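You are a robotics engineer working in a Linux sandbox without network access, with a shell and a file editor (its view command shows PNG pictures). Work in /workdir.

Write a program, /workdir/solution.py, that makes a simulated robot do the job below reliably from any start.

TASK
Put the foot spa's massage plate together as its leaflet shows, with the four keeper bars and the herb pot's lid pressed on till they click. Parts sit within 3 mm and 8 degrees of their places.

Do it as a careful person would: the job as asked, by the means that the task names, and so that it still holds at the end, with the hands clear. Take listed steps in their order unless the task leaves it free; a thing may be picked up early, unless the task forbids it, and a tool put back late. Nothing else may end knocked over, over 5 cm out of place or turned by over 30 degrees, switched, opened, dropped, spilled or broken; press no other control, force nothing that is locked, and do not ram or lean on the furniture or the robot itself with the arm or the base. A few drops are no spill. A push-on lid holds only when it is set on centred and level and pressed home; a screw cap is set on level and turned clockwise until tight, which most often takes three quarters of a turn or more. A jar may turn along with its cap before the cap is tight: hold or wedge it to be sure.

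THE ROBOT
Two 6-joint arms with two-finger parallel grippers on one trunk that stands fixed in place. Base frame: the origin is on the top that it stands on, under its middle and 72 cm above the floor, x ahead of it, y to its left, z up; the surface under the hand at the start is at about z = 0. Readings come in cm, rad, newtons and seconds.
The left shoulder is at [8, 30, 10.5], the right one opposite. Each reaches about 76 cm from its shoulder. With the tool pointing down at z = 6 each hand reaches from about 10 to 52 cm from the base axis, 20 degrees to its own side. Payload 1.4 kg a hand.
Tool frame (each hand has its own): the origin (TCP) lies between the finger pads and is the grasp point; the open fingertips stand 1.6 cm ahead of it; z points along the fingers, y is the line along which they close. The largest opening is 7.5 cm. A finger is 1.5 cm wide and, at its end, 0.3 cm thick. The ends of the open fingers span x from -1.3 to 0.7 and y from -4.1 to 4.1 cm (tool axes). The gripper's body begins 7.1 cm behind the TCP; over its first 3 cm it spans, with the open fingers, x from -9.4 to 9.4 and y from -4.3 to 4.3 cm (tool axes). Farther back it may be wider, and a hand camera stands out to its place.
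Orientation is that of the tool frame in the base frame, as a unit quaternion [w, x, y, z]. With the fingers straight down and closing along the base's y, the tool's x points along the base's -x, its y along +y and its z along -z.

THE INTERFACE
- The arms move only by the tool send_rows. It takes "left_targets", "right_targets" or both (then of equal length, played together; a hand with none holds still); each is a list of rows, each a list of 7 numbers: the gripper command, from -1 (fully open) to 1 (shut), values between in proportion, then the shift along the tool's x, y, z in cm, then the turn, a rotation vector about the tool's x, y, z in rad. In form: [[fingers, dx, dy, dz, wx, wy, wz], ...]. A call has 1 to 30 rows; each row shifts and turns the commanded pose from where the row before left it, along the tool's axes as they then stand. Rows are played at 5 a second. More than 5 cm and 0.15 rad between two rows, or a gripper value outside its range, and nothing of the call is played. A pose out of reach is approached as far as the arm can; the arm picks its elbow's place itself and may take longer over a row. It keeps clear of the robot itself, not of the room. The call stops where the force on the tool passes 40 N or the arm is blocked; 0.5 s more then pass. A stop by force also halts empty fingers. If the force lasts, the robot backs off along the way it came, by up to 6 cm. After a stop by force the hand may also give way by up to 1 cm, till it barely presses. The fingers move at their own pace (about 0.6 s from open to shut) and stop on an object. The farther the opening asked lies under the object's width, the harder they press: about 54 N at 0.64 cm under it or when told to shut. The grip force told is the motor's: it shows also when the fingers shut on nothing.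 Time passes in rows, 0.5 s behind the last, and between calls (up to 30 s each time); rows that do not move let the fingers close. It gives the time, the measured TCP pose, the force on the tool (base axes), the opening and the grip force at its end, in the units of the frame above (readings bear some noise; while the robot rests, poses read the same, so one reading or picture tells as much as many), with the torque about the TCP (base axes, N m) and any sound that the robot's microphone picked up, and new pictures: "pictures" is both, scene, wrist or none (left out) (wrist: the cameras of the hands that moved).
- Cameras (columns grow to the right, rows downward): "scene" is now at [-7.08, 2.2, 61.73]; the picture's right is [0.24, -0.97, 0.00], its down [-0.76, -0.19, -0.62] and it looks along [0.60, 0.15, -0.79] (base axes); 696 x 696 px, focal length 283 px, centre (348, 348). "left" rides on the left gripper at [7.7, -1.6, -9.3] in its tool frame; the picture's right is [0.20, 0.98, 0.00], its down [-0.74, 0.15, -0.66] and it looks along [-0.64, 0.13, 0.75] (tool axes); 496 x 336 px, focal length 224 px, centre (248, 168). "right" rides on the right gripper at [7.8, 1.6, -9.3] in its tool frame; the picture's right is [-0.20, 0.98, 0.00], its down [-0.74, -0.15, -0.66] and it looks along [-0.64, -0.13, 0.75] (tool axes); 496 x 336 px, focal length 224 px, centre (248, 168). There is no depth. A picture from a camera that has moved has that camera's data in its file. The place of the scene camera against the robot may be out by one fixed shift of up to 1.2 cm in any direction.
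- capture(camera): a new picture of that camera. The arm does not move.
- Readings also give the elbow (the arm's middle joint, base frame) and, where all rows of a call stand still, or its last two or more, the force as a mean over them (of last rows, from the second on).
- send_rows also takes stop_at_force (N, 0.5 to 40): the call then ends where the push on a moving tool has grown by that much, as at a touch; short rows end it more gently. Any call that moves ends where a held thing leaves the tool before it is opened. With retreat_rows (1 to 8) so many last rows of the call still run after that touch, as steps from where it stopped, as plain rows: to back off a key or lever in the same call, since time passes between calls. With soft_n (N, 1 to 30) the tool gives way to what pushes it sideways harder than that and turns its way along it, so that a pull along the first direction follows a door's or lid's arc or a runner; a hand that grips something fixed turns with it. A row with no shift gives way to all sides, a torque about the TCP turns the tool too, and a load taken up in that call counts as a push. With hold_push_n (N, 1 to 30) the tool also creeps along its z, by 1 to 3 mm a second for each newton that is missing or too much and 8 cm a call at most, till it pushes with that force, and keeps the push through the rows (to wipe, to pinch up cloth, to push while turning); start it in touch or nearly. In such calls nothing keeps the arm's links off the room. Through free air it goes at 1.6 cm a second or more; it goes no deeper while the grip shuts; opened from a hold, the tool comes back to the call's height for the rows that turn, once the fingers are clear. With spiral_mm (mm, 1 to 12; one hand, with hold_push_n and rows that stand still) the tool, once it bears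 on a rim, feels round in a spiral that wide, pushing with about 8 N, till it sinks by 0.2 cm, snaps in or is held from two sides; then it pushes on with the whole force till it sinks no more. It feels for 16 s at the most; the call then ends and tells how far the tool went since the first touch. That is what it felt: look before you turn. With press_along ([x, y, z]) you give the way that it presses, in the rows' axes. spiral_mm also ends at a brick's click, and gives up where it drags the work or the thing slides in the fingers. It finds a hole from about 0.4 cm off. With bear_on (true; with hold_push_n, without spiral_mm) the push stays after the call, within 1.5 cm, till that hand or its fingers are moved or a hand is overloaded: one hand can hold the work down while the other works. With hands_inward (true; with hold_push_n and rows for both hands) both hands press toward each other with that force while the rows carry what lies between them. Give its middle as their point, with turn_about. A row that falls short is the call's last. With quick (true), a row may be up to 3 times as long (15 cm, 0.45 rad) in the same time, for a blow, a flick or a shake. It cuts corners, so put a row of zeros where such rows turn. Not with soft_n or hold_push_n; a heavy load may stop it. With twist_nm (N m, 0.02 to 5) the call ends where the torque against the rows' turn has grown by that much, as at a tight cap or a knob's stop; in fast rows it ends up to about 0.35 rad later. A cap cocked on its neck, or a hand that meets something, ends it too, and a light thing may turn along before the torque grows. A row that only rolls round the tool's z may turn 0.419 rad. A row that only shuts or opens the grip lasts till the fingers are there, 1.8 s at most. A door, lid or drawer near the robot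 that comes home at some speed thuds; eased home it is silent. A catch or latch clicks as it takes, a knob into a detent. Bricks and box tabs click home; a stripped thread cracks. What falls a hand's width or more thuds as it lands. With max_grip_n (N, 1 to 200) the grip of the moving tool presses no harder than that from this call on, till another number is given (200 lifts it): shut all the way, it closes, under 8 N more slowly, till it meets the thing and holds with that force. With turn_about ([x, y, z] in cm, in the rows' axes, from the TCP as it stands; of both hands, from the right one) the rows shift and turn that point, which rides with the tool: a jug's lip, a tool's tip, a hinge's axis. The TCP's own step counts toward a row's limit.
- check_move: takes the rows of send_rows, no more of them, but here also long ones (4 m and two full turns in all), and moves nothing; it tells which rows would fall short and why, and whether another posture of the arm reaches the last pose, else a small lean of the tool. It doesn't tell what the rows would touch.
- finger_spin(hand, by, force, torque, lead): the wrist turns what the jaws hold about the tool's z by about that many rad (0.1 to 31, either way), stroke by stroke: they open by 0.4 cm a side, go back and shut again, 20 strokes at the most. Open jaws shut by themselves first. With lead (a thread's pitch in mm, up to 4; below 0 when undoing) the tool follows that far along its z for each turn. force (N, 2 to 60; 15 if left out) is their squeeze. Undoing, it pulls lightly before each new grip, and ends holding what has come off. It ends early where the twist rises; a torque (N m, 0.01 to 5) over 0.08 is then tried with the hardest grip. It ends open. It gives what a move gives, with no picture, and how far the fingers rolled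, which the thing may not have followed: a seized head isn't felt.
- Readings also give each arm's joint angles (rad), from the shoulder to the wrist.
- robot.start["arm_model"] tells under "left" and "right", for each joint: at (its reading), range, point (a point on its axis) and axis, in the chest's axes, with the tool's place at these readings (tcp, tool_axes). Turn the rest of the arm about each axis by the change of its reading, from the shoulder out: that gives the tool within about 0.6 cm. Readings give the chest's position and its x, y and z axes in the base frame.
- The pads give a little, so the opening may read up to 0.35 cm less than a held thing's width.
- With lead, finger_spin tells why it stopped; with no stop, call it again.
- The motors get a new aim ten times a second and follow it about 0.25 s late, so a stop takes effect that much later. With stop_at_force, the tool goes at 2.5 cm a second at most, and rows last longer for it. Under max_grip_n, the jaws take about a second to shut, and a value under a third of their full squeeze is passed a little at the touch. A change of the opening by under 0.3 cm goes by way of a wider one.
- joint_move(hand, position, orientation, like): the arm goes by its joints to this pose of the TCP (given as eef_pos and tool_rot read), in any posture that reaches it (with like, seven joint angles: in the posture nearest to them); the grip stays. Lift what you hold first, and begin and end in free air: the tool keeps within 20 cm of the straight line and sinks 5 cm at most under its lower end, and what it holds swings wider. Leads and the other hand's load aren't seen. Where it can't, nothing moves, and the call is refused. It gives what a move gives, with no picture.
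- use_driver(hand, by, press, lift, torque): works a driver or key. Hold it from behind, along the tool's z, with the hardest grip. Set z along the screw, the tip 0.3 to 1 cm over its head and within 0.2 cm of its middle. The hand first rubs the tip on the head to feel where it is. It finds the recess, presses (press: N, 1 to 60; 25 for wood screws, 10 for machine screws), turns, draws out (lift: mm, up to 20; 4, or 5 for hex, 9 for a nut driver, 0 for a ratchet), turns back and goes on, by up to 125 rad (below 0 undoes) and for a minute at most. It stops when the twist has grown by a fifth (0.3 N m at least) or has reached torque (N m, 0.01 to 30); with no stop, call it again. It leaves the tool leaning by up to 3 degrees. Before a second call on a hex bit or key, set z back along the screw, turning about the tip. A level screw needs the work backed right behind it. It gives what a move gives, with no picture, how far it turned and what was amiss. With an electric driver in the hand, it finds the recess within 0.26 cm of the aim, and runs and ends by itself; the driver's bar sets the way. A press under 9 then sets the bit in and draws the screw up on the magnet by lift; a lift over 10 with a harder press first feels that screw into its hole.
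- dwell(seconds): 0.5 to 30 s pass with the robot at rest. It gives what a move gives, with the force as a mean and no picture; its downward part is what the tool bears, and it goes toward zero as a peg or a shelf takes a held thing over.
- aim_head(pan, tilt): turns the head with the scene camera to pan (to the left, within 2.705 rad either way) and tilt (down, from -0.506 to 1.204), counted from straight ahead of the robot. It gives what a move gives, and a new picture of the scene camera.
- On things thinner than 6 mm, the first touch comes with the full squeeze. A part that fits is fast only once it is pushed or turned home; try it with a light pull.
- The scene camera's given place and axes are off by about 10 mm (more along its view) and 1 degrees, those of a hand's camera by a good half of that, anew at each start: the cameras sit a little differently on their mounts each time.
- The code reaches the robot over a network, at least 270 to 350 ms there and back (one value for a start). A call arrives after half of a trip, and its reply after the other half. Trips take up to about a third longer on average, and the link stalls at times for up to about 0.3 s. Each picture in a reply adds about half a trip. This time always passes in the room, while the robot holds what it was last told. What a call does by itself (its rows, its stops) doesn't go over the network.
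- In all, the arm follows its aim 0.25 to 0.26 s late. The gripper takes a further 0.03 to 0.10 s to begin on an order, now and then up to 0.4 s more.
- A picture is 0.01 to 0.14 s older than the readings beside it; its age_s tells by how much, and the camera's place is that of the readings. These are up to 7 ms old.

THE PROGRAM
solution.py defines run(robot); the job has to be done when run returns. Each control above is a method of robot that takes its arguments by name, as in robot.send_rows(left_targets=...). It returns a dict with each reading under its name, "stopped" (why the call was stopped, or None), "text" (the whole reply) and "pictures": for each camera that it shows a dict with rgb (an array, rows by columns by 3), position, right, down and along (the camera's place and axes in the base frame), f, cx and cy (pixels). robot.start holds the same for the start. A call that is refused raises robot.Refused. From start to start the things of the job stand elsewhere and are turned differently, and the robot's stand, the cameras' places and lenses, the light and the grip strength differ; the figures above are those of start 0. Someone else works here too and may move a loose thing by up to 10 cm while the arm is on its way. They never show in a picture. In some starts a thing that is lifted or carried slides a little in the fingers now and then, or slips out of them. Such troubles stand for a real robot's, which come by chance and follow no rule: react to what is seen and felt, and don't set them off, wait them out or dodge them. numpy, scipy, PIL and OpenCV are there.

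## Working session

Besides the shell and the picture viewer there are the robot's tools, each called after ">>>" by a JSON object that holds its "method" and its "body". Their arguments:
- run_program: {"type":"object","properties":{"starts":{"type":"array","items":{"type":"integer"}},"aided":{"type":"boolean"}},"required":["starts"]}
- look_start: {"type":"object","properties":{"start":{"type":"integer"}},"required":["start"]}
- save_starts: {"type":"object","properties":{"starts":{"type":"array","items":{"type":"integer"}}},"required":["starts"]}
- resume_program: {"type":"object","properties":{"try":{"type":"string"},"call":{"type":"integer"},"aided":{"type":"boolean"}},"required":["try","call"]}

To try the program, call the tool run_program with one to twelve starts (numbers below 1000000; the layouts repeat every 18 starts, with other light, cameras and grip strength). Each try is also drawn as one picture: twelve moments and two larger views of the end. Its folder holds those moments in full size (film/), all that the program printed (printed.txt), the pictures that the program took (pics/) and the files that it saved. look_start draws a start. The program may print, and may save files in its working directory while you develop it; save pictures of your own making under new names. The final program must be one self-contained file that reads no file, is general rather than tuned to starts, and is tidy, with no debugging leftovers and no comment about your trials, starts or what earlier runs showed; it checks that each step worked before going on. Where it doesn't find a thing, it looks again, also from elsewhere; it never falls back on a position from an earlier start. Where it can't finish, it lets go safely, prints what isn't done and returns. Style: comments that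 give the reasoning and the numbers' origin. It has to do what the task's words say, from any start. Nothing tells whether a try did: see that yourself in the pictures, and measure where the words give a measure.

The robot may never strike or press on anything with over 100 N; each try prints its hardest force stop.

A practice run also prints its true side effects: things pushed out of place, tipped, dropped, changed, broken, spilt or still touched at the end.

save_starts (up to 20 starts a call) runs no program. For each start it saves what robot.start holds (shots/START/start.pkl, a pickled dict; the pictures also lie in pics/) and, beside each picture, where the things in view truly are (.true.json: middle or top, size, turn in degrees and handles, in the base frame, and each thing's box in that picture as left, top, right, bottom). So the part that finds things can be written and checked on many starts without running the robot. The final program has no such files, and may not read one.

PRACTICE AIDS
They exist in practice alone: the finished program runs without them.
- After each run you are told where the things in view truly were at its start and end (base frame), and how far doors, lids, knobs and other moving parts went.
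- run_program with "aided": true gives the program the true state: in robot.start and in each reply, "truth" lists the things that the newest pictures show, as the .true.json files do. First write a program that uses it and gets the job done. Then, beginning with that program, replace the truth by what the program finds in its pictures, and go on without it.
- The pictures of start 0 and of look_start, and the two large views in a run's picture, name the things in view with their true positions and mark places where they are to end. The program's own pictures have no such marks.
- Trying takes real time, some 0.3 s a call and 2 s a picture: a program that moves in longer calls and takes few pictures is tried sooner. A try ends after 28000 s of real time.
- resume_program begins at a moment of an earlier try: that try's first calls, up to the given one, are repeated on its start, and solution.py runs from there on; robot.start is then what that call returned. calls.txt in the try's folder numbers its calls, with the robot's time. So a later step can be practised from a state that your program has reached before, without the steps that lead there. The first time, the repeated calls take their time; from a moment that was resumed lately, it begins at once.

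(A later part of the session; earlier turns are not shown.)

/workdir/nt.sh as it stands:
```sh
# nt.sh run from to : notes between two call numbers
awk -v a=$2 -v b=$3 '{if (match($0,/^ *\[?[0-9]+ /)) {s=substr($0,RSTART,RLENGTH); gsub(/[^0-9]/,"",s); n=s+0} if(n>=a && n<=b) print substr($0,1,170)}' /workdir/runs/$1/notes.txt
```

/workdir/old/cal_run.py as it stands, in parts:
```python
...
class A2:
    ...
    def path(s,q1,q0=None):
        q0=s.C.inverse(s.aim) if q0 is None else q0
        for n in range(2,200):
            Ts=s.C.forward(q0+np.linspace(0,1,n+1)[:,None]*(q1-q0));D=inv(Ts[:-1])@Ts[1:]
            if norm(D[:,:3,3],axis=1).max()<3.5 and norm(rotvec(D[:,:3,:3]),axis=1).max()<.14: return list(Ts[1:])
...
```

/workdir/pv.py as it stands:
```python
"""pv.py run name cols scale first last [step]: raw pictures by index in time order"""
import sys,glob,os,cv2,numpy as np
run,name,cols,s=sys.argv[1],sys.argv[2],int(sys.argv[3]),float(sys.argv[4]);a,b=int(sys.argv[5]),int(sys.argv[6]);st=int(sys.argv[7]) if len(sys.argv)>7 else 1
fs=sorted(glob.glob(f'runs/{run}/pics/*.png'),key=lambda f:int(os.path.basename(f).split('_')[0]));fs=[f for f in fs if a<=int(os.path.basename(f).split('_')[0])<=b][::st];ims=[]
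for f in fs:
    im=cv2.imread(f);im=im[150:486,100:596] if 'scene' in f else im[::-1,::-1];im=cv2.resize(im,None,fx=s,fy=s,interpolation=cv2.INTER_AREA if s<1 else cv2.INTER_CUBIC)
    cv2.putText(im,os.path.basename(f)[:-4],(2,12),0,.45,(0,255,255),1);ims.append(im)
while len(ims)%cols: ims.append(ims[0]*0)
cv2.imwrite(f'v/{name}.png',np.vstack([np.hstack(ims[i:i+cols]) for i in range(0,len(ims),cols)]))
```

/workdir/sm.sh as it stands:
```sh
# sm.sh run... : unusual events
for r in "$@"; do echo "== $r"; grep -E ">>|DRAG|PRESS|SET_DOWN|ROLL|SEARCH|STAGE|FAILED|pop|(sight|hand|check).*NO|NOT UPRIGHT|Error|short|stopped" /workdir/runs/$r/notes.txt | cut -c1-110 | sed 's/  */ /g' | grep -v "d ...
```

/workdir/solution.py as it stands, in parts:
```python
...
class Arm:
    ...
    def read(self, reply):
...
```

```bash
cd /workdir; cat src/c_shapes.py; cat dev.py; cat stub.py
```

```text
from b_fit import *
# --------------------------------------------------------------------------------------
# The things' shapes, measured in close-up pictures.  The plate's frame has its origin on the
# mat under its middle, x toward its far edge and z up.
# --------------------------------------------------------------------------------------

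MAT = 0.9                            # the work board's thickness
SLAB, WALL, SLOT, PEG = 0.6, 3.0, 2.02, 3.8   # heights of floor, walls, slot floors and peg tips
WALLS, LANES, SLOTS, PEGS = (-11.5, -4.5, 4.5, 11.5), (-8, 8), (-5, 0, 5), (-2.5, 2.5)
POST, RING, POST_TOP, RING_TOP = (-4, 0), (4, 0), 1.77, 1.28
CHEEKS = list(itertools.product((-6, 0, 6), (-25.95, -19.05, 19.05, 25.95)))  # of the loose rollers' cradles


def plate_shape():
    s = Shape()
    for y in WALLS:
        s.box((-7.5, 7.5), (y - 0.5, y + 0.5), (0, SLOT))
        for a, b in ((-7.5, -5.62), (-4.38, -0.62), (0.62, 4.38), (5.62, 7.5)):
            # The slots are 0.84 wide and open out by 0.2 a side at the top.
            s.solid([(x, y + side, z) for side in (-0.5, 0.5) for z, more in ((WALL, 0), (WALL - 0.2, 0.2), (SLAB, 0.2))
                     for x in (max(a - more, -7.5), min(b + more, 7.5))])
            for k in (-1, 1):
                s.line((a, y + k / 2, WALL), (b, y + k / 2, WALL), -k * EY)
        for k in (-1, 1):
            s.line((-7.5, y + k / 2, SLAB), (7.5, y + k / 2, SLAB), k * EY, 30)
            s.line((7.5 * k, y - 0.5, WALL), (7.5 * k, y + 0.5, WALL), -k * EX)
            s.line((7.5 * k, y - 0.5, SLAB), (7.5 * k, y + 0.5, SLAB), k * EX)
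            for x in (-7.5, 7.5):
                s.line((x, y + k / 2, SLAB + 0.1), (x, y + k / 2, WALL - 0.1), count=5)
            for x in SLOTS:
                s.line((x - 0.32, y + k / 2, SLOT), (x + 0.32, y + k / 2, SLOT))
                for side in (-0.42, 0.42):
                    s.line((x + side, y + k / 2, SLOT + 0.1), (x + side, y + k / 2, WALL - 0.3))
        for x in PEGS:
            s.cone((x, y), (WALL + 0.1, 0.25), (WALL + 0.45, 0.25), count=2)
    for k in (-1, 1):
        s.line((8.5 * k, -11.5, SLAB), (8.5 * k, 11.5, SLAB), -k * EX, 50)
        s.line((-7, 13 * k, SLAB), (7, 13 * k, SLAB), -k * EY, 30)
        for j in (-1, 1):            # cleats hide the middle of the lower rim
            s.line((8.5 * k, 6.5 * j, 0.15), (8.5 * k, 11.5 * j, 0.15), -k * EX)
            s.line((3.5 * j, 13 * k, 0.15), (7 * j, 13 * k, 0.15), -k * EY)
    corners = [(7, 11.5), (-7, 11.5), (-7, -11.5), (7, -11.5)]
    for i, corner in enumerate(corners):
        for z in (0.15, SLAB):
            s.circle((*corner, z), 1.5, 1, 6, (i * np.pi / 2, (i + 1) * np.pi / 2))
    s.solid([(x + 1.5 * np.cos(a), y + 1.5 * np.sin(a), z) for x, y in corners
             for a in np.arange(12) * np.pi / 6 for z in (0, SLAB)])
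    for radius, side in ((2.3, 1), (1.945, -1)):
        s.circle((*RING, RING_TOP), radius, side, 32)
        s.circle((*RING, SLAB), radius, -side, 32)
    for a in np.arange(8) * np.pi / 4:
        s.solid([(RING[0] + r * np.cos(a + b), r * np.sin(a + b), z)
                 for r in (2.1, 2.3) for b in (0, np.pi / 4) for z in (0, RING_TOP)])
    s.cone(POST, (SLAB + 0.1, 0.585), (POST_TOP - 0.25, 0.585), count=3)
    s.circle((*POST, SLAB), 0.585, -1, 12)
    s.circle((*POST, POST_TOP), 0.485, 1, 12)
    s.drum(POST, (0, 0.585), (POST_TOP - 0.2, 0.585), (POST_TOP, 0.485))
    s.spots = np.array([(x, y + d, SLAB, 0.25) for x in PEGS for y in LANES for d in (-1.8, 0, 1.8)])
    return s


def board_shape():
    """The mat on the work board and the plate's outline: what can be made out from afar."""
    s = Shape(filter_=(2.5, -1.9, 0))            # darkens the green mat, not wood and white
    for x, k in ((-23.1, -1), (9.55, 1)):
        s.line((x, -27, 0), (x, 27, 0), k * EX, 70)
        s.line((-22, 28.37 * k, 0), (8.5, 28.37 * k, 0), k * EY, 45)
        s.line((-7, 13 * k, 0.3), (7, 13 * k, 0.3), -k * EY, 20)
    s.line((-8.5, -11.5, 0.2), (-8.5, 11.5, 0.2), EX, 30)
    s.box((-7.5, 7.5), (-12, 12), (1, WALL))
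    return s


BOARD = board_shape()


# A finger's outline in the tool's frame as (x, distance from its gripping face, z).
FINGER_BACK = [(0.47, 0.32, 1.64), (0.49, 0.8, -1.11), (0.47, 2.39, -4.84)]
FINGER_FLARE = [(0.48, -0.02, 1.46), (-0.64, 0.05, 1.64), (-1.93, 0.06, 0.24), (-5.41, 0.31, -3.57)]


@functools.lru_cache(maxsize=8)
def hand_shape(opening):
    s = Shape()
    for side in (-1, 1):
        def placed(points):
            return (np.array(points, float) + EY * opening / 2) * [1, side, 1]
        for chain in (placed(FINGER_BACK), placed(FINGER_FLARE)):
            for a, b in zip(chain, chain[1:]):
                s.line(a, b)
        waist = [(0.49, 0, -1.11), FINGER_BACK[1], (-3.2, 0.1, -1.11), (-3.2, 0.4, -1.11)]
        s.solid(placed(waist + FINGER_FLARE[:3] + [FINGER_BACK[0], (-0.64, 0.3, 1.64), (0.48, 0, 1.64)]))
        s.solid(placed(waist + [FINGER_BACK[2], FINGER_FLARE[3]]
                       + [(x, y, -7) for x in (0.5, -8) for y in (0.3, 2.45)]))
    s.box((-9, 0.5), (-4.5, 4.5), (-14, -5.9))
    return s


PLATE = plate_shape()


# Each loose part has its origin in its middle.  Round parts have their axis along z; a bar is
# long along x.
def roller_shape(side, near, far, rough, filter_):
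    """A roller seen through a filter that turns its colour black and leaves its steel pins bright."""
    s = Shape(rough, filter_)
    s.cone((0, 0), (-2.4, side), (2.4, side), -1, 16)
    for k in (-1, 1):
        s.caps.append((2.85 * k, near, far, -1))
        s.cone((0, 0), *sorted([(2.9 * k, 0.29), (3.7 * k, 0.29)]), 1, 6)
        s.circle((0, 0, 2.85 * k), 0.29, 1, 20)
    s.drum((0, 0), (-2.85, near), (2.85, near))
    s.drum((0, 0), (-3.9, 0.29), (3.9, 0.29))
    return s


def bar_shape(side, bottom, top, end, rims):
    """A bar is glossy: its sides mirror what is near, and its top may outshine the ground."""
    s = Shape()
    for k in (-1, 1):
        s.line((-7.1, side * k, top), (7.1, side * k, top), count=28)
        s.fold((-7, side * k, bottom), (7, side * k, bottom), -EZ, k * EY, 0, 14)
        for z, face in ((bottom, -EZ), (top, EZ)):
            s.fold((end * k, -0.28, z), (end * k, 0.28, z), face, k * EX, 1, 9)
    s.solid([(a * x, b * y, z) for a, b in itertools.product((-1, 1), (-1, 1))
             for x, y in ((end, 0.3), (7.2, side)) for z in (bottom, top)])
    for x in rims:
        s.spots = np.vstack([s.spots, (x, 0, top + 0.03, 0.28)])
        s.circle((x, 0, top), 0.28, count=18)
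    return s


BAR_ON_SIDE = bar_shape(0.54, -0.55, 0.65, 7.36, ())        # its corners are rounded the other way


def pot_shape():
    s = Shape()
    s.circle((0, 0, 1.33), 1.884)
    s.circle((0, 0, 1.25), 1.48)
    s.circle((0, 0, 0.4), 1.41, count=24)        # the herbs' level
    s.circle((0, 0, -1.37), 1.87)
    s.cone((0, 0), (-1.1, 1.86), (1.2, 1.86), count=8)
    s.drum((0, 0), (-1.42, 1.87), (0.4, 1.87))
    for a in np.arange(12) * np.pi / 6:
        s.solid([(r * np.cos(a + b), r * np.sin(a + b), z)
                 for r in (1.6, 1.88) for b in (0, np.pi / 6) for z in (0, 1.31)])
    return s


def pumice_shape():
    """The dark foot is smooth and round; the domed stone on it is less even, so it has fewer samples."""
    s = Shape()
    s.circle((0, 0, -1.71), 2.09, count=60)
    s.circle((0, 0, -0.27), 2.03, count=60)
    s.cone((0, 0), (-1.6, 2.09), (-0.5, 2.09), count=6)
    s.cone((0, 0), (-0.1, 2.01), (0.6, 2.01), count=4)
    s.caps.append((1.14, 1.78, 1.78, 0))
    s.drum((0, 0), (-1.71, 2.09), (-0.38, 2.09))
    s.drum((0, 0), (-0.27, 1.94), (0.8, 1.94), (1.24, 1.48))
    return s


def lid_shape():
    s = Shape()
    levels = (-0.29, 1.99), (0.56, 1.99), (0.77, 1.81)
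    for z, radius in levels:
        s.circle((0, 0, z), radius)
    s.cone((0, 0), (-0.1, 1.99), (0.55, 1.99), count=3)
    s.drum((0, 0), *levels)
    s.spots = np.array([(r * np.cos(a), r * np.sin(a), 0.78, 0.14)
                        for r, count in ((0.6, 6), (1.3, 12)) for a in np.arange(count) * 2 * np.pi / count])
    return s


def cradle_shape():
    s = Shape()
    for x, y in CHEEKS:
        for a, b, top in ((-1.3, 1.3, 1.4), (-1.3, -0.62, 1.9), (0.62, 1.3, 1.9)):
            s.box((x + a, x + b), (y - 0.3, y + 0.3), (0, top))
    return s


CRADLES = cradle_shape()
import os; os.environ["OMP_NUM_THREADS"]="1"; os.environ["OPENBLAS_NUM_THREADS"]="1"
import sys,pickle,time,traceback,shutil; sys.path.insert(0,'/workdir')
import sol
from sol import *
cv2.setNumThreads(1)
SPY=[None];F=[None]
def say(*a):
    if F[0] is None: F[0]=open('notes.txt','w')
    print(*a,file=F[0],flush=True)
class Spy:
    def __init__(s,robot): s.r=robot;s.start=robot.start;s.Refused=robot.Refused;s.f=open('log.pk','wb');s.n=0;s.last=robot.start;s.dump(('start',robot.start));s.truth=robot.start.get('truth');s.t=0;SPY[0]=s
    def dump(s,x): pickle.dump(x,s.f);s.f.flush()
    def __getattr__(s,name):
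        def call(**kw):
            try: r=getattr(s.r,name)(**kw)
            except s.Refused as e: say('  REFUSED',name,e);raise
            s.n+=1;s.dump(('call',s.n,name,kw,r));s.last=r;s.t=r.get('t',s.t)
            if r.get('truth'): s.truth=r['truth']
            extra=[f'{k}: {v}' for k,v in r.items() if k in('heard','stopped') and v]
            extra+=[l[:160] for l in r['text'].split('\n') if 'out of reach' in l or 'fall short' in l]
            if extra: say(f'    [{s.n} t{s.t}]',*extra)
            return r
        return call
def tw(e): return '('+' '.join(f'{x:.1f}' for x in e[:3]*10)+' | '+' '.join(f'{x:.1f}' for x in e[3:]/DEG)+')'
def at(T): return '['+' '.join(f'{x:.1f}' for x in T[:3,3])+']'
def posture(arm,T):
    q=arm.body.angles_for(T);return f'tilt {np.arccos(min(1,-T[2,2]))/DEG:.0f} pitch {180-q[1:4].sum()/DEG:.0f} side {q[4]/DEG-90:.0f} roll {q[5]/DEG:.0f}'
LAST=[]
_refine=sol.refine
def refine(view,shape,T,expected,*a,**k):
    f=_refine(view,shape,T,expected,*a,**k);f.shape=shape;f.exp=expected;LAST.append(f);return f
sol.refine=refine
def name_of(shape): return 'keeper bar' if shape is BAR_ON_SIDE else next((k.name for k in STEPS if k.shape is shape),'plate')
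def logfit(what,arm,view,fit,VT=None):
    s=SPY[0];s.dump(('fit',s.n,what,arm.side,name_of(getattr(fit,'shape',None)),view.T if VT is None else VT,fit.T,getattr(fit,'exp',fit.T),arm.mount,arm.width,fit.share))
def wrap(cls,name,static=False):
    def deco(f):
        old=getattr(cls,name)
        def new(*a,**k): return f(old,*a,**k)
        setattr(cls,name,staticmethod(new) if static else new)
    return deco
def best(): return max(LAST,key=lambda f:f.share,default=Fit(np.eye(4),0,0,None))
def nearest(T): return min(LAST,key=lambda f:norm(twist_between(f.T,T)*[1,1,.1,3,3,3]),default=Fit(T,0,0,None))
@wrap(Bench,'fix')
def _(old,self,arm,view,model):
    LAST.clear();before=arm.tool;VT=view.T;ok=old(self,arm,view,model);f=best();logfit('fix',arm,view,f,VT)
    say(f'   {SPY[0].n} fix {arm.side[0]} {f.share:.2f}/{f.count}',tw(twist_between(before,arm.tool)) if ok else 'NO');return ok
ARM=[None]
@wrap(Bench,'look')
def _(old,self,arm): ARM[0]=arm;return old(self,arm)
@wrap(Bench,'sight')
def _(old,self,arm,part,view):
    LAST.clear();before=part.T;ok=old(self,arm,part,view);f=nearest(part.T) if ok else best();logfit('sight',arm,view,f)
    say(f'   {SPY[0].n} sight {part.kind.name} {f.share:.2f}/{f.count}',(tw(twist_between(before,part.kind.like(part.T,before)))+at(part.T)+('' if part.upright else ' NOT UPRIGHT')) if ok else 'NO');return ok
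@wrap(Bench,'find_in_hand',True)
def _(old,arm,view,*a):
    LAST.clear();before=arm.hold;ok=old(arm,view,*a);f=nearest(arm.tool@arm.hold) if ok else best();logfit('hand',arm,view,f)
    say(f'   {SPY[0].n} hand {f.share:.2f}/{f.count}',tw(twist_between(before,arm.load.kind.like(arm.hold,before))) if ok else 'NO');return ok
@wrap(Bench,'shows_seated')
def _(old,self,view,seat,*a):
    LAST.clear();ok=old(self,view,seat,*a);f=best();logfit('check',ARM[0],view,f)
    say(f'   {SPY[0].n} check {f.share:.2f}/{f.count}',tw(twist_between(seat.kind.like(seat.T,f.T),f.T)),ok or 'NO');return ok
@wrap(Bench,'spot')
def _(old,self,*a,**k):
    n=len(self.loose);old(self,*a,**k);say(f'  {SPY[0].n} spot',*[p.kind.name.split()[-1 if p.kind in(BAR,POT,LID) else 0]+at(p.T) for p in self.loose[n:]],'| missing',*[k.name for k in STEPS if self.missing(k)>0])
@wrap(Arm,'settle')
def _(old,self,T,*a,**k):
    n=SPY[0].n;old(self,T,*a,**k);say(f'   settled in {SPY[0].n-n}',tw(twist_between(T,self.tool)))
@wrap(Arm,'sink')
def _(old,self,T):
    n=SPY[0].n;old(self,T);say(f'   sunk in {SPY[0].n-n}',tw(twist_between(T,self.tool)))
@wrap(Job,'take')
def _(old,self,arm,part,T):
    say(f'{SPY[0].n} t{SPY[0].t:.0f} TAKE {part.kind.name} {arm.side} {at(part.T)}',posture(arm,T),f'gap {arm.opening-part.kind.width:.1f}',('at %.1f'%((inv(T)@part.T)[0,3]))*(part.kind is BAR));old(self,arm,part,T);say(f'   width {arm.width}')
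@wrap(Job,'lower',True)
def _(old,arm,kind,T):
    n=SPY[0].n;say(f'  {n} lower {at(T@arm.hold if arm.load else T)}',posture(arm,T),tw(twist_between(T,arm.tool)));ok=old(arm,kind,T)
    say(f'   lowered in {SPY[0].n-n}',tw(twist_between(T,arm.tool)),SPY[0].last.get(arm.side+'_force'),ok or 'FAILED');return ok
for nm in('set_down','roll','press','drag','recover','search','calibrate'):
    def mk(nm):
        @wrap(Job,nm)
        def _(old,self,*a,**k):
            if nm!='calibrate' or len(a[0].body.sightings)<3: say(f'{SPY[0].n} t{SPY[0].t:.0f} {nm.upper()}')
            return old(self,*a,**k)
    mk(nm)
def _print(*a): say(f'{SPY[0].n} t{SPY[0].t:.0f} >>',*a);print(f'[{SPY[0].n}]',*a)
sol.print=_print
def run(robot):
    shutil.copy('/workdir/sol.py','sol_used.py')
    t=time.process_time()
    try: sol.run(Spy(robot))
    except Exception: say(traceback.format_exc());print(traceback.format_exc()[-500:])
    say('cpu',time.process_time()-t,'t',SPY[0].t)
# ---- staged accidents, chosen by the start number's thousands
def stage(job,kind,targets,drop=.3,pitches=None):
    b=job.bench;part=min((p for p in b.loose if p.kind is kind),key=lambda p:abs(p.T[1,3]-targets[0][1,3]));keep=kind.grips,kind.shallowness
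    if pitches:
        idx=[i for i in range(len(kind.grips)) if (i%15)*7-49 in pitches];kind.grips,kind.shallowness=kind.grips[idx],kind.shallowness[idx]
    job.onward=lambda part:({a:np.full(len(kind.grips),0. if a.side==('left' if targets[0][1,3]>0 else 'right') or abs(targets[0][1,3])<15 else 9.) for a in job.arms},99)
    arm,T=job.approach(part);job.take(arm,part,T);kind.grips,kind.shallowness=keep;del job.onward
    poses=shifted((np.array(targets)[:,None]@kind.spins@inv(arm.hold)).reshape(-1,4,4),drop*EZ)
    cost=awkwardness(arm,poses,[kind.width+.3],b.ground,b.blocks());say('STAGE',kind.name,cost.min())
    if not np.isfinite(cost.min()): return job.set_down(arm)
    P=poses[cost.argmin()];job.go(arm,shifted(P,3*EZ));b.look(arm);arm.settle(P,.15);part.T=shifted(job.let_go(arm),-drop*EZ);b.loose.append(part)
def lying(job,kind,x,y): return [job.bench.plate@pose((x,y,kind.size[2]))@turns(2,a*DEG)@turns(0,np.pi/2) for a in range(0,360,15)]
def flat(job,kind,x,y,z,yaw): return [job.bench.plate@level_pose(kind,(x,y,z+kind.height),yaw*DEG)]
def clear_spot(job,kind):
    s=job.bench.stages(Part(kind,np.eye(4)));g=clearance(s,kind.balls,job.bench.blocks());p=s[np.argmax(g-.02*np.abs(np.abs(s[:,1,3])-15))];return apply(inv(job.bench.plate),p[:3,3])[:2]
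SCEN={1:lambda j:(stage(j,POT,lying(j,POT,*clear_spot(j,POT)),.2,(-42,42,-49,49)),stage(j,PUMICE,lying(j,PUMICE,*clear_spot(j,PUMICE)),.2,(-42,42,-49,49)),
        stage(j,TEAL,flat(j,TEAL,0,-17.2,0,0),1.6)),
      2:lambda j:(stage(j,BROWN,flat(j,BROWN,0,9.4,SLAB,0),2.2),stage(j,BAR,flat(j,BAR,0,-3.3,SLAB,0),2.4),stage(j,LID,flat(j,LID,-3,-8,SLAB,0),3.5),stage(j,ORANGE,flat(j,ORANGE,2,22,0,30),3))}
@wrap(Job,'survey')
def _(old,self):
    old(self);k=int(os.getcwd().split('start')[-1])//1000 if 'start' in os.getcwd() else int(os.environ.get('SCEN',0))
    if k in SCEN and not hasattr(self,'staged'):
        self.staged=True
        try: SCEN[k](self)
        except Trouble as e: say('staging failed',e)
        say('==== STAGED');self.recover()
import sys; sys.path.insert(0,'/workdir')
from dev import run
```

```bash
cd /workdir; ls tries 2>/dev/null | tail -12; python3 pv.py 016_start38 a 4 0.8 253 300
```

```text
(no output)
```

View /workdir/v/a.png

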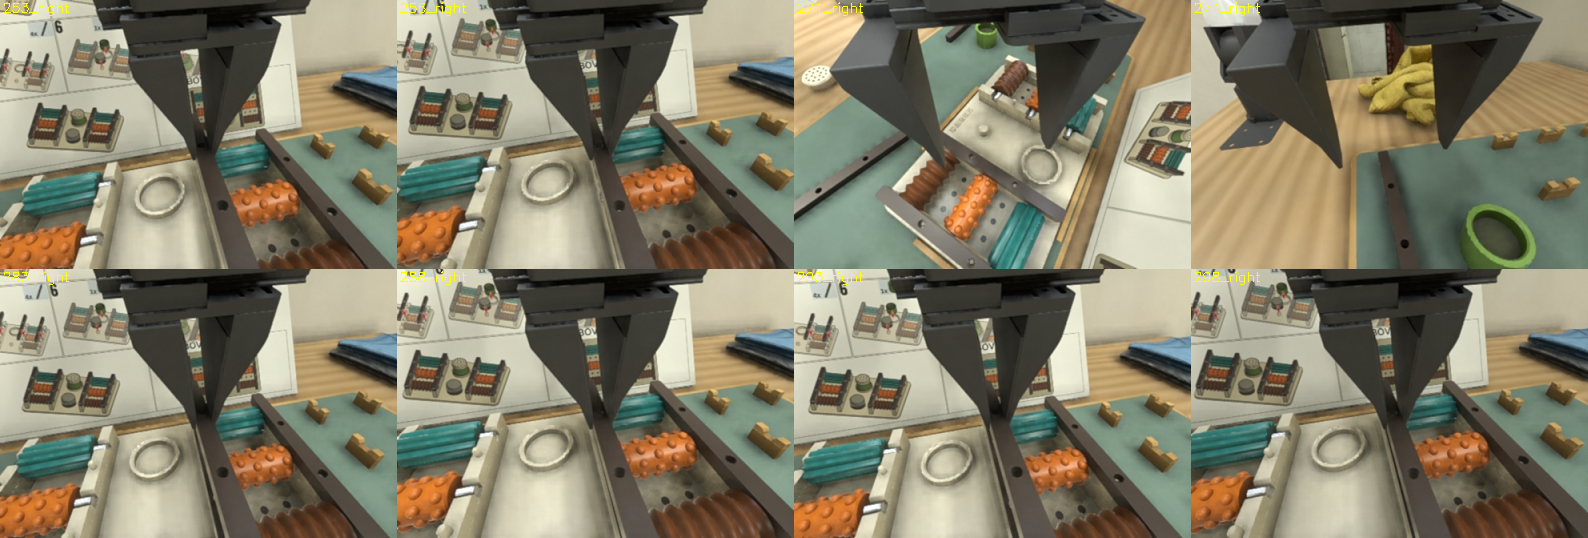

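```bash
cd /workdir; cat pv.py; ls -d */ | head -30; ls -d */016* ; d=$(ls -d */016_start38); ls $d; sed -n 250,300p $d/calls.txt | cut -c1-150
```

```text
"""pv.py run name cols scale first last [step]: raw pictures by index in time order"""
import sys,glob,os,cv2,numpy as np
run,name,cols,s=sys.argv[1],sys.argv[2],int(sys.argv[3]),float(sys.argv[4]);a,b=int(sys.argv[5]),int(sys.argv[6]);st=int(sys.argv[7]) if len(sys.argv)>7 else 1
fs=sorted(glob.glob(f'runs/{run}/pics/*.png'),key=lambda f:int(os.path.basename(f).split('_')[0]));fs=[f for f in fs if a<=int(os.path.basename(f).split('_')[0])<=b][::st];ims=[]
for f in fs:
    im=cv2.imread(f);im=im[150:486,100:596] if 'scene' in f else im[::-1,::-1];im=cv2.resize(im,None,fx=s,fy=s,interpolation=cv2.INTER_AREA if s<1 else cv2.INTER_CUBIC)
    cv2.putText(im,os.path.basename(f)[:-4],(2,12),0,.45,(0,255,255),1);ims.append(im)
while len(ims)%cols: ims.append(ims[0]*0)
cv2.imwrite(f'v/{name}.png',np.vstack([np.hstack(ims[i:i+cols]) for i in range(0,len(ims),cols)]))
__pycache__/
old/
pics/
runs/
shots/
src/
src_010/
src_012/
src_014/
start0/
v/
runs/016_start36
runs/016_start37
runs/016_start38
runs/016_start39
runs/016_start42
runs/016_start43
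calls.txt
film
film.png
pics
printed.txt
solution.py
250 640.7 s send_rows
251 643.3 s send_rows
252 645.4 s send_rows
253 647.5 s send_rows
254 648.5 s send_rows
255 651.4 s send_rows
256 653.5 s send_rows
257 655.5 s send_rows
258 657.9 s send_rows
259 659.3 s send_rows
260 661.9 s send_rows
261 663.4 s send_rows
262 664.4 s send_rows
263 667.1 s send_rows
264 669.3 s send_rows
265 671.5 s send_rows
266 673.6 s send_rows
267 674.6 s send_rows
268 677.7 s send_rows
269 679.1 s send_rows
270 681.8 s send_rows
271 687.7 s send_rows
272 688.7 s send_rows
273 691.5 s send_rows
274 693.3 s send_rows
275 694.5 s send_rows
276 697.2 s send_rows
277 699.6 s send_rows
278 701.2 s check_move
279 703.2 s send_rows
280 704.2 s send_rows
281 706.1 s check_move
282 708.7 s send_rows
283 710.8 s send_rows
284 712.6 s send_rows
285 714.9 s send_rows
286 717.3 s send_rows
287 720.4 s send_rows
288 721.4 s send_rows
289 724.0 s send_rows
290 726.0 s send_rows
291 728.2 s send_rows
292 729.2 s send_rows
293 731.9 s send_rows
294 734.0 s send_rows
295 736.0 s send_rows
296 738.5 s send_rows
297 739.9 s send_rows
298 742.5 s send_rows
299 744.2 s send_rows
300 745.2 s send_rows
```

```bash
cd /workdir; d=runs/016_start38; head -12 $d/printed.txt | cut -c1-200; sort $d/printed.txt | uniq -c | cut -c1-200; python3 pv.py 016_start38 a 2 1.6 256 274; ls $d/pics | sed -n 1,400p | grep -E '^(2[5-9][0-9])' | tr '\n' ' '
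```

```text
the keeper bar did not go in; lifting it for another try
the keeper bar did not go in; lifting it for another try
the keeper bar did not go in; lifting it for another try
the keeper bar did not go in; lifting it for another try
the keeper bar did not go in; lifting it for another try
the keeper bar did not go in; lifting it for another try
the keeper bar did not go in; lifting it for another try
the keeper bar did not go in; lifting it for another try
the keeper bar did not go in; lifting it for another try
the keeper bar did not go in; lifting it for another try
the keeper bar did not go in; lifting it for another try
the keeper bar did not go in; lifting it for another try
      1 not done: 3 x keeper bar, 1 x herb pot, 1 x pumice disc, 1 x herb pot lid
     67 the keeper bar did not go in; lifting it for another try
      1 trouble: stopped in row 3 (right hand): the force on the tool passed its limit at 42 N (the readings are from after the stop); the commanded pose is now the measured one
      1 trouble: the keeper bar slipped out of the fingers
253_right.json 253_right.png 256_right.json 256_right.png 271_right.json 271_right.png 274_right.json 274_right.png 283_right.json 283_right.png 288_right.json 288_right.png 293_right.json 293_right.png 298_right.json 298_right.png 
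```

View /workdir/v/a.png

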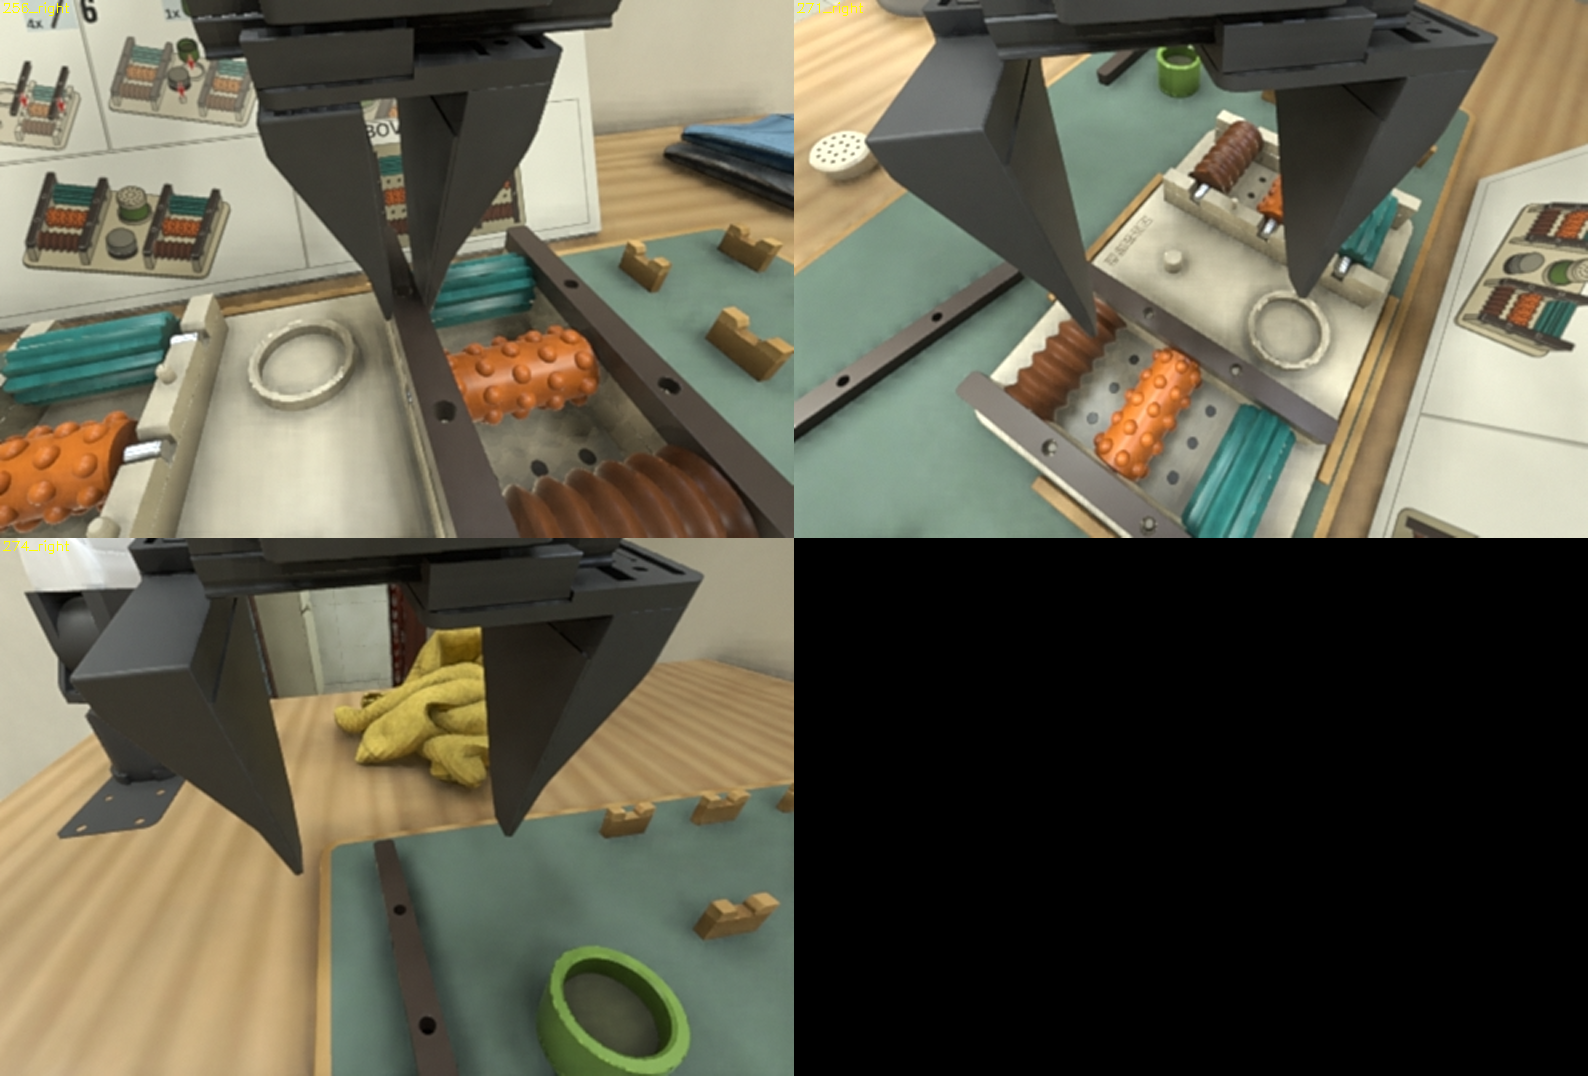

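```bash
cd /workdir; python3 - <<'E'
s=open('dev.py').read()
s=s.replace("""            try: r=getattr(s.r,name)(**kw)
""","""            if os.path.exists('/workdir/LIMIT') and s.n>=int(open('/workdir/LIMIT').read()): raise RuntimeError('limit')
            try: r=getattr(s.r,name)(**kw)
""")
open('dev.py','w').write(s)
E
echo 290 > LIMIT; cp stub.py solution.py
```

```text
(no output)
```

>>> {"method": "run_program", "body": {"starts": [38], "aided": true}}

```text
start 38: the program ran to its end; ended at 739 s after 290 calls; force stops 0; side effects: knead bar0 is still touched; picture: runs/017_start38/film.png
truly, at the start (base frame, cm): ribbed brown roller middle [51.4, 8.5, 2.6], turned -90.0 degrees; ribbed brown roller middle [39.4, -36.5, 2.6], turned -90.0 degrees; knobbed orange roller middle [51.4, -36.5, 2.6], turned -90.0 degrees; knobbed orange roller middle [39.4, 8.5, 2.6], turned -90.0 degrees; fluted teal roller middle [45.4, 8.5, 2.6], turned -90.0 degrees; fluted teal roller middle [45.4, -36.5, 2.6], turned -90.0 degrees; pumice disc middle [19.7, -10.7, 2.2], turned -98.0 degrees; herb pot middle [31.3, 2.0, 2.3], turned 117.0 degrees; keeper bar middle [31.7, -26.8, 1.5], turned -13.0 degrees; keeper bar middle [14.1, -7.7, 0.6], turned -178.0 degrees; keeper bar middle [25.5, 5.5, 1.5], turned 2.0 degrees; herb pot lid middle [15.8, -19.5, 0.8], turned 70.0 degrees; yellow t-shirt middle [34.6, 30.4, 3.0]; massage plate middle [45.3, -14.0, 2.8], turned -90.0 degrees; massage work board middle [38.5, -14.0, 1.4], turned -90.0 degrees; green t-shirt middle [33.9, -56.0, 2.6]
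truly, at the end (base frame, cm): ribbed brown roller middle [40.3, -6.0, 3.3], turned -90.0 degrees; ribbed brown roller middle [40.4, -22.0, 3.3], turned -89.0 degrees; knobbed orange roller middle [45.3, -22.0, 3.3], turned 90.0 degrees; knobbed orange roller middle [45.3, -6.0, 3.3], turned -90.0 degrees; fluted teal roller middle [50.4, -6.1, 3.3], turned -90.0 degrees; fluted teal roller middle [50.4, -22.1, 3.3], turned 90.0 degrees; pumice disc middle [19.7, -10.7, 2.2], turned -98.0 degrees; herb pot middle [31.3, 2.0, 2.3], turned 117.0 degrees; keeper bar middle [45.3, -2.3, 6.1], turned -90.0 degrees; keeper bar middle [45.4, -25.5, 4.5], turned 90.0 degrees; keeper bar middle [45.3, -18.5, 4.5], turned 90.0 degrees; keeper bar middle [45.3, -9.5, 4.5], turned -90.0 degrees; herb pot lid middle [15.8, -19.5, 0.8], turned 70.0 degrees; massage plate middle [45.3, -14.0, 2.8], turned -90.0 degrees; massage work board middle [38.5, -14.0, 1.4], turned -90.0 degrees; massage leaflet middle [67.0, -14.0, 13.3], turned -90.0 degrees
[228] trouble: the keeper bar slipped out of the fingers
e "/workdir/sol.py", line 979, in glide
    self.play(aims + aims[-1:])
    ~~~~~~~~~^^^^^^^^^^^^^^^^^^
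  File "/workdir/sol.py", line 938, in play
    reply = self.robot.send_rows(**self.rows(some), **options)
  File "/workdir/dev.py", line 15, in call
    if os.path.exists('/workdir/LIMIT') and s.n>=int(open('/workdir/LIMIT').read()): raise RuntimeError('limit')
                                                                                     ^^^^^^^^^^^^^^^^^^^^^^^^^^^
RuntimeError: limit
```

```bash
cd /workdir; d=runs/016_start38; cat $d/pics/271_right.json | tr -d ' \n' | cut -c1-500; echo; awk '{n++; if($4!="check_move"){m++}; if(m>=250&&m<=276) print m,$0}' $d/calls.txt; bash nt.sh 017_start38 215 290 | cut -c1-170
```

```text
{"position":[48.2,-23.24,21.82],"right":[-0.8423,-0.5388,-0.014],"down":[-0.4831,0.7433,0.4628],"along":[-0.2389,0.3966,-0.8864],"f":223.8,"cx":248.0,"cy":168.0,"age_s":0.013}

250 272 688.7 s send_rows
251 273 691.5 s send_rows
252 274 693.3 s send_rows
253 275 694.5 s send_rows
254 276 697.2 s send_rows
255 277 699.6 s send_rows
255 278 701.2 s check_move
256 279 703.2 s send_rows
257 280 704.2 s send_rows
257 281 706.1 s check_move
258 282 708.7 s send_rows
259 283 710.8 s send_rows
260 284 712.6 s send_rows
261 285 714.9 s send_rows
262 286 717.3 s send_rows
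263 287 720.4 s send_rows
264 288 721.4 s send_rows
265 289 724.0 s send_rows
266 290 726.0 s send_rows
267 291 728.2 s send_rows
268 292 729.2 s send_rows
269 293 731.9 s send_rows
270 294 734.0 s send_rows
271 295 736.0 s send_rows
272 296 738.5 s send_rows
273 297 739.9 s send_rows
274 298 742.5 s send_rows
275 299 744.2 s send_rows
276 300 745.2 s send_rows
    [215 t570.4] heard: snap
   lowered in 1 (1.1 -0.2 0.8 | -0.1 -0.3 0.0) [2.6, 0.6, 5.9] True
   221 fix r 0.78/265 (0.0 0.6 -2.4 | 0.0 0.1 -0.0)
   221 sight keeper bar 0.92/106 (0.2 1.9 -0.1 | 0.2 0.2 -1.0)[23.4 -39.7 1.4]
222 t583 TAKE keeper bar right [23.4 -39.7 1.4] tilt 14 pitch 11 side -0 roll -9 gap 1.2 at 2.4
   settled in 2 (-0.3 0.6 1.5 | 0.0 0.0 -0.1)
   sunk in 0 (-0.1 -1.3 -1.2 | 0.1 0.2 -0.4)
   width 1.08
    [228 t599.1] stopped: stopped in row 10 (right hand): the held thing left the tool; the commanded pose is now the measured one
228 t599 >> trouble: the keeper bar slipped out of the fingers
228 t599 RECOVER
  232 spot pot[32.5 2.2 2.3] lid[17.3 -19.8 0.8] bar[33.1 -26.8 1.5] bar[26.6 5.8 1.5] bar[29.3 -39.1 1.5] pumice[20.8 -10.6 2.6] | missing
   235 fix r 0.84/263 (-0.0 -0.8 -1.8 | -0.0 -0.0 -0.2)
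   235 sight keeper bar 0.93/101 (-2.7 3.7 -0.1 | 0.1 0.2 0.9)[29.1 -38.7 1.4]
236 t618 TAKE keeper bar right [29.1 -38.7 1.4] tilt 14 pitch 11 side 1 roll -5 gap 1.2 at 2.4
   settled in 2 (-0.8 -1.0 1.1 | -0.1 0.0 0.5)
   sunk in 0 (-0.1 1.6 -1.2 | 0.1 0.2 0.5)
   width 1.13
   243 fix r 0.89/336 (-0.5 1.0 -0.6 | 0.2 -0.2 0.1)
   243 hand 0.97/70 (-0.9 0.0 1.1 | -0.4 -0.4 -0.6)
   settled in 3 (0.2 -0.2 -0.1 | -0.2 0.2 -0.1)
   247 fix r 0.83/324 (0.2 -1.3 0.1 | 0.1 0.0 -0.2)
   247 hand 0.93/71 (-0.3 0.0 0.4 | -0.5 -0.6 0.2)
   settled in 4 (1.3 0.3 2.4 | 0.1 -0.1 -0.2)
  251 lower [46.5 -18.2 4.5] tilt 13 pitch 10 side 6 roll 16 (1.3 0.3 15.4 | 0.1 -0.1 -0.2)
    [252 t655.6] heard: snap
   lowered in 1 (0.1 0.2 0.0 | 0.0 -0.2 -0.0) [2.1, 1.2, 9.7] True
   258 fix r 0.00/0 NO
   258 sight keeper bar 0.92/106 (-1.4 -2.9 0.4 | 0.1 0.3 -0.2)[26.4 5.5 1.5]
259 t668 TAKE keeper bar right [26.4 5.5 1.5] tilt 14 pitch 10 side -7 roll -29 gap 1.2 at 2.4
   settled in 2 (0.4 0.4 0.6 | 0.1 -0.2 -0.0)
   sunk in 0 (1.2 -0.9 -0.6 | -0.0 -0.2 -0.1)
   width 1.16
   266 fix r 0.89/376 (0.0 0.4 0.0 | 0.4 -0.2 0.0)
   266 hand 0.94/74 (-0.7 0.3 0.7 | 0.1 -0.4 -0.1)
   settled in 2 (-0.6 0.6 0.7 | -0.1 0.1 0.4)
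   269 fix r 0.89/391 (-0.6 0.8 -0.4 | -0.0 0.0 0.1)
   269 hand 0.93/74 (-0.2 -0.1 0.3 | -0.2 -0.4 -0.1)
   settled in 4 (1.3 0.5 2.6 | 0.1 0.0 -0.1)
  273 lower [46.4 -9.2 4.4] tilt 13 pitch 10 side 7 roll 26 (1.3 0.5 15.6 | 0.1 0.0 -0.1)
    [274 t703.4] heard: snap
   lowered in 1 (0.3 1.1 -0.4 | -0.0 -0.1 -0.1) [1.8, 0.3, 8.3] True
   280 fix r 0.75/486 (0.2 0.9 -0.3 | 0.1 -0.0 0.1)
   280 sight keeper bar 0.89/128 (-1.6 2.7 -0.1 | -0.1 -0.1 0.0)[32.9 -26.5 1.4]
281 t715 TAKE keeper bar right [32.9 -26.5 1.4] tilt 14 pitch 1 side -12 roll -75 gap 1.2 at -2.4
   settled in 2 (-0.4 -0.3 -0.1 | -0.1 0.1 -0.0)
   sunk in 0 (-0.5 -0.3 0.3 | -0.1 0.2 -0.0)
   width 1.1
   288 fix r 0.90/559 (-0.9 1.1 -0.2 | 0.1 0.0 0.1)
   288 hand 0.91/45 (-1.0 0.4 1.8 | 0.3 1.4 -0.1)
Traceback (most recent call last):
  File "/workdir/dev.py", line 92, in run
    try: sol.run(Spy(robot))
         ~~~~~~~^^^^^^^^^^^^
  File "/workdir/sol.py", line 2068, in run
    stage()
    ~~~~~^^
  File "/workdir/sol.py", line 2032, in work
    self.fit_one(next(seat.kind for seat in bench.seats if not seat.filled))
    ~~~~~~~~~~~~^^^^^^^^^^^^^^^^^^^^^^^^^^^^^^^^^^^^^^^^^^^^^^^^^^^^^^^^^^^^
  File "/workdir/sol.py", line 1996, in fit_one
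    if part.kind is not kind or not (self.seat(arm) if part.upright else self.roll(arm)):
                                     ~~~~~~~~~^^^^^
  File "/workdir/sol.py", line 1842, in seat
    T = self.present(arm, seat, first_hold)
  File "/workdir/sol.py", line 1793, in present
    arm.settle(shifted(T, hover), 0.1)
    ~~~~~~~~~~^^^^^^^^^^^^^^^^^^^^^^^^
  File "/workdir/dev.py", line 40, in new
    def new(*a,**k): return f(old,*a,**k)
                            ~^^^^^^^^^^^^
  File "/workdir/dev.py", line 69, in _
    n=SPY[0].n;old(self,T,*a,**k);say(f'   settled in {SPY[0].n-n}',tw(twist_between(T,self.tool)))
               ~~~^^^^^^^^^^^^^^^
  File "/workdir/sol.py", line 995, in settle
    self.glide((top, 0.7), (top, 1), (T, 0.21))
    ~~~~~~~~~~^^^^^^^^^^^^^^^^^^^^^^^^^^^^^^^^^
  File "/workdir/sol.py", line 979, in glide
    self.play(aims + aims[-1:])
    ~~~~~~~~~^^^^^^^^^^^^^^^^^^
  File "/workdir/sol.py", line 938, in play
    reply = self.robot.send_rows(**self.rows(some), **options)
  File "/workdir/dev.py", line 15, in call
    if os.path.exists('/workdir/LIMIT') and s.n>=int(open('/workdir/LIMIT').read()): raise RuntimeError('limit')
                                                                                     ^^^^^^^^^^^^^^^^^^^^^^^^^^^
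RuntimeError: limit

cpu 105.395129954 t 738.5
```

```bash
cd /workdir; d=runs/016_start38; grep -n check_move $d/calls.txt | awk '{printf "%s ", $1}' | sed 's/[0-9]*://g' | cut -c1-400; echo; ls $d/pics | grep png | sed 's/_.*//' | sort -n | tr '\n' ' ' | cut -c1-500; echo;  d=runs/017_start38; grep -n check_move $d/calls.txt | awk '{printf "%s ", $1}' | sed 's/[0-9]*://g'; echo;  ls $d/pics | grep png | sed 's/_.*//' | sort -n | tr '\n' ' '; head -3 $d/calls.txt
```

```text
4 11 14 33 41 44 70 73 92 95 114 117 137 141 156 160 179 182 202 205 230 233 278 281 328 331 383 386 434 437 491 494 541 544 600 603 652 655 699 702 754 757 804 807 857 860 903 906 956 959 971 974 1022 1025 1072 1075 1126 1129 1176 1179 1229 1232 1276 1279 1326 1329 1377 1380 

000 000 000 003 004 009 012 015 019 030 034 043 050 053 056 059 069 074 077 089 095 106 110 118 121 132 135 143 147 155 158 168 174 184 195 204 208 216 219 228 231 244 253 256 271 274 283 288 293 298 306 311 317 325 334 338 346 349 359 362 368 378 386 390 399 403 412 417 426 435 444 447 456 459 469 472 479 489 498 501 510 514 524 529 538 548 556 561 566 570 580 583 590 599 608 611 620 624 633 638 651 660 668 673 686 691 703 710 713 721 726 733 736 741 744 752 761 770 774 777 785 788 797 802 808 

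4 11 14 38 46 49 74 77 97 100 121 124 146 150 168 172 195 198 219 222 233 236 256 259 278 281 
000 000 000 003 004 009 012 015 019 030 036 050 057 060 063 066 078 080 082 087 094 100 110 112 116 124 128 137 140 151 155 164 168 179 185 197 209 218 224 233 237 245 251 262 274 277 285 290 301 310 313 325 333 1 5.6 s send_rows
2 7.2 s aim_head
3 8.6 s capture
```

```bash
cd /workdir; d=runs/016_start38; sed -n 203,233p $d/calls.txt | awk '{printf "%s %s %.1f\n",$1,$4,$2-p; p=$2}' | tr '\n' ';'; echo;  d=runs/017_start38; sed -n 256,281p $d/calls.txt | awk '{printf "%s %s %.1f\n",$1,$4,$2-p; p=$2}' | tr '\n' ';'; bash sm.sh 2>/dev/null | head -3; grep -h -B2 -A4 'pop' runs/*/notes.txt | cut -c1-170 | head -60
```

```text
203 send_rows 537.7;204 send_rows 1.0;205 check_move 1.5;206 send_rows 2.6;207 send_rows 2.2;208 send_rows 1.8;209 send_rows 2.2;210 send_rows 2.5;211 send_rows 4.4;212 send_rows 1.0;213 send_rows 2.7;214 send_rows 2.0;215 send_rows 1.0;216 send_rows 2.7;217 send_rows 2.3;218 send_rows 2.0;219 send_rows 2.3;220 send_rows 2.4;221 send_rows 1.5;222 send_rows 1.4;223 send_rows 1.5;224 send_rows 1.4;225 send_rows 2.0;226 send_rows 2.2;227 send_rows 2.4;228 send_rows 5.7;229 send_rows 1.0;230 check_move 4.7;231 send_rows 3.9;232 send_rows 1.0;233 check_move 1.0;
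256 check_move 662.3;257 send_rows 4.4;258 send_rows 1.0;259 check_move 1.1;260 send_rows 2.9;261 send_rows 2.3;262 send_rows 2.0;263 send_rows 2.2;264 send_rows 2.4;265 send_rows 4.1;266 send_rows 1.0;267 send_rows 2.7;268 send_rows 2.2;269 send_rows 1.1;270 send_rows 2.5;271 send_rows 2.1;272 send_rows 2.1;273 send_rows 2.2;274 send_rows 2.8;275 send_rows 1.2;276 send_rows 1.8;277 send_rows 2.5;278 check_move 1.2;279 send_rows 4.0;280 send_rows 1.1;281 check_move 1.6;  [326 t736.3] heard: snap
  down: 0.3:0.26/0N 0.1:0.10/0N -0.1:0.05/8N -0.3:0.02/13N -0.6:-0.06/14N -0.9:-0.12/21N -1.2:-0.33/22N -1.6:-0.46/26N -2:-0.79/29N -2.5:-0.96/38N  (-3.4 -1.1 -9.4 | -0.0
  [335 t751.3] heard: pop
  339 fix r 0.89/204 (-0.2 -1.0 1.1 | 0.2 -0.0 -0.2)
  339 check r 0.90/103 (-0.4 0.6 3.5 | 5.3 0.5 -0.4)
  TRUTH [0.   0.   0.25] -90.0 0
== herb pot (4, 0, 1.9) from [19.4  4.   2.3] t=757.8 cpu=29
--
  [234 t555.9] heard: snap
  down: 0.3:0.69/7N 0.1:0.64/12N -0.1:0.57/15N -0.3:0.52/17N -0.6:0.43/22N -0.9:0.38/22N -1.2:0.14/26N -1.6:-0.35/26N -2:-0.81/25N -2.5:-1.16/29N  (-3.0 1.3 -11.5 | -0.2 
  [235 t558.7] heard: pop
  [236 t560.4] heard: snap
  239 fix l 0.88/288 (2.0 1.6 0.5 | 0.1 -0.2 0.3)
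  239 check l 0.87/100 (0.2 0.0 0.5 | 0.4 -0.5 -0.5)
  TRUTH [ 0.   -0.1   0.15] 89.0 0
--
  [231 t561.9] heard: snap
  down: 0.3:0.57/1N 0.1:0.37/-0N -0.1:0.20/2N -0.3:0.07/4N -0.6:0.01/9N -0.9:-0.04/11N -1.2:-0.11/15N -1.6:-0.20/20N -2:-0.33/25N -2.5:-0.70/26N  (-1.5 1.2 -7.3 | -0.7 -0
  [239 t576.4] heard: pop
  242 fix l 0.86/351 (0.8 0.0 -0.2 | -0.1 0.1 -0.1)
  242 check l 0.91/98 (0.5 0.1 0.3 | -0.1 -0.4 0.3)
  TRUTH [0.   0.   0.15] -90.0 0
== keeper bar (0, 4.5, 3.45) from [15.2  1.9  0.6] t=581.3 cpu=21
--
  settled in 4 (-0.7 -0.3 -1.3 | -0.2 -0.0 -0.1)
  down: 0.3:1.16/16N 0.1:1.09/19N -0.1:1.05/21N -0.3:1.00/22N  (-2.3 0.0 9.9 | 0.5 1.1 -0.8)
  [379 t903.7] heard: pop
  381 fix r 0.84/208 (0.4 2.6 2.2 | 0.2 -0.0 0.0)
  381 check r 0.80/70 (-0.2 1.5 5.4 | -0.3 -0.3 -1.4)
  TRUTH [0.  0.1 0.1] 105.0 0
== herb pot lid (4, 0, 3.5999999999999996) from [ 17.  -12.8   0.8] t=906.5 cpu=36
--
  395 lower [42.5 -20.0 3.2] tilt 7 pitch 6 side 2 roll 19 (-0.2 -0.4 17.2 | 0.1 -0.0 -0.2)
   lowered in 1 (1.4 0.7 0.2 | 0.1 -0.4 -0.1) [-0.3, 0.3, 0.8] True
    [400 t1000.9] heard: pop
   401 fix r 0.65/545 (0.3 -1.5 -0.7 | -0.0 -0.0 -0.2)
   401 check 0.90/75 (1.3 -0.3 -4.5 | 0.3 5.1 -0.0) NO
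401 t1002 PRESS
   403 fix r 0.75/376 (-0.5 1.1 -0.1 | 0.0 -0.1 0.3)
--
    [206 t522.8] heard: snap
   lowered in 2 (-0.3 -0.7 -0.9 | 0.3 -0.0 -0.2) [1.1, 1.2, 10.0] True
    [208 t526.1] heard: pop
   211 fix r 0.76/454 (-0.2 0.0 -0.2 | 0.0 -0.1 -0.1)
   211 check 0.98/98 (0.2 0.0 -0.0 | 0.6 -0.4 -0.4) True
211 t531 PRESS
   213 fix r 0.92/418 (0.4 -0.4 -0.1 | 0.1 -0.0 -0.1)
--
    [212 t516.9] heard: snap
   lowered in 1 (-2.3 -0.6 -0.8 | -0.2 0.3 0.4) [3.1, 0.6, 6.3] True
    [214 t520.3] heard: pop
   217 fix r 0.77/448 (0.0 0.7 -0.3 | 0.0 0.0 0.0)
   217 check 0.99/98 (0.1 -0.0 0.3 | -0.6 -0.5 -0.1) True
217 t525 PRESS
   219 fix r 0.93/425 (0.2 -0.5 -0.3 | 0.2 -0.2 -0.2)
--
    [297 t711.0] heard: snap
   lowered in 2 (1.0 -1.0 -1.2 | -0.2 -0.4 -0.1) [1.6, 0.7, 5.5] True
    [298 t712.4] heard: pop
   302 fix r 0.78/559 (-0.8 -0.2 0.5 | 0.0 -0.1 0.0)
```

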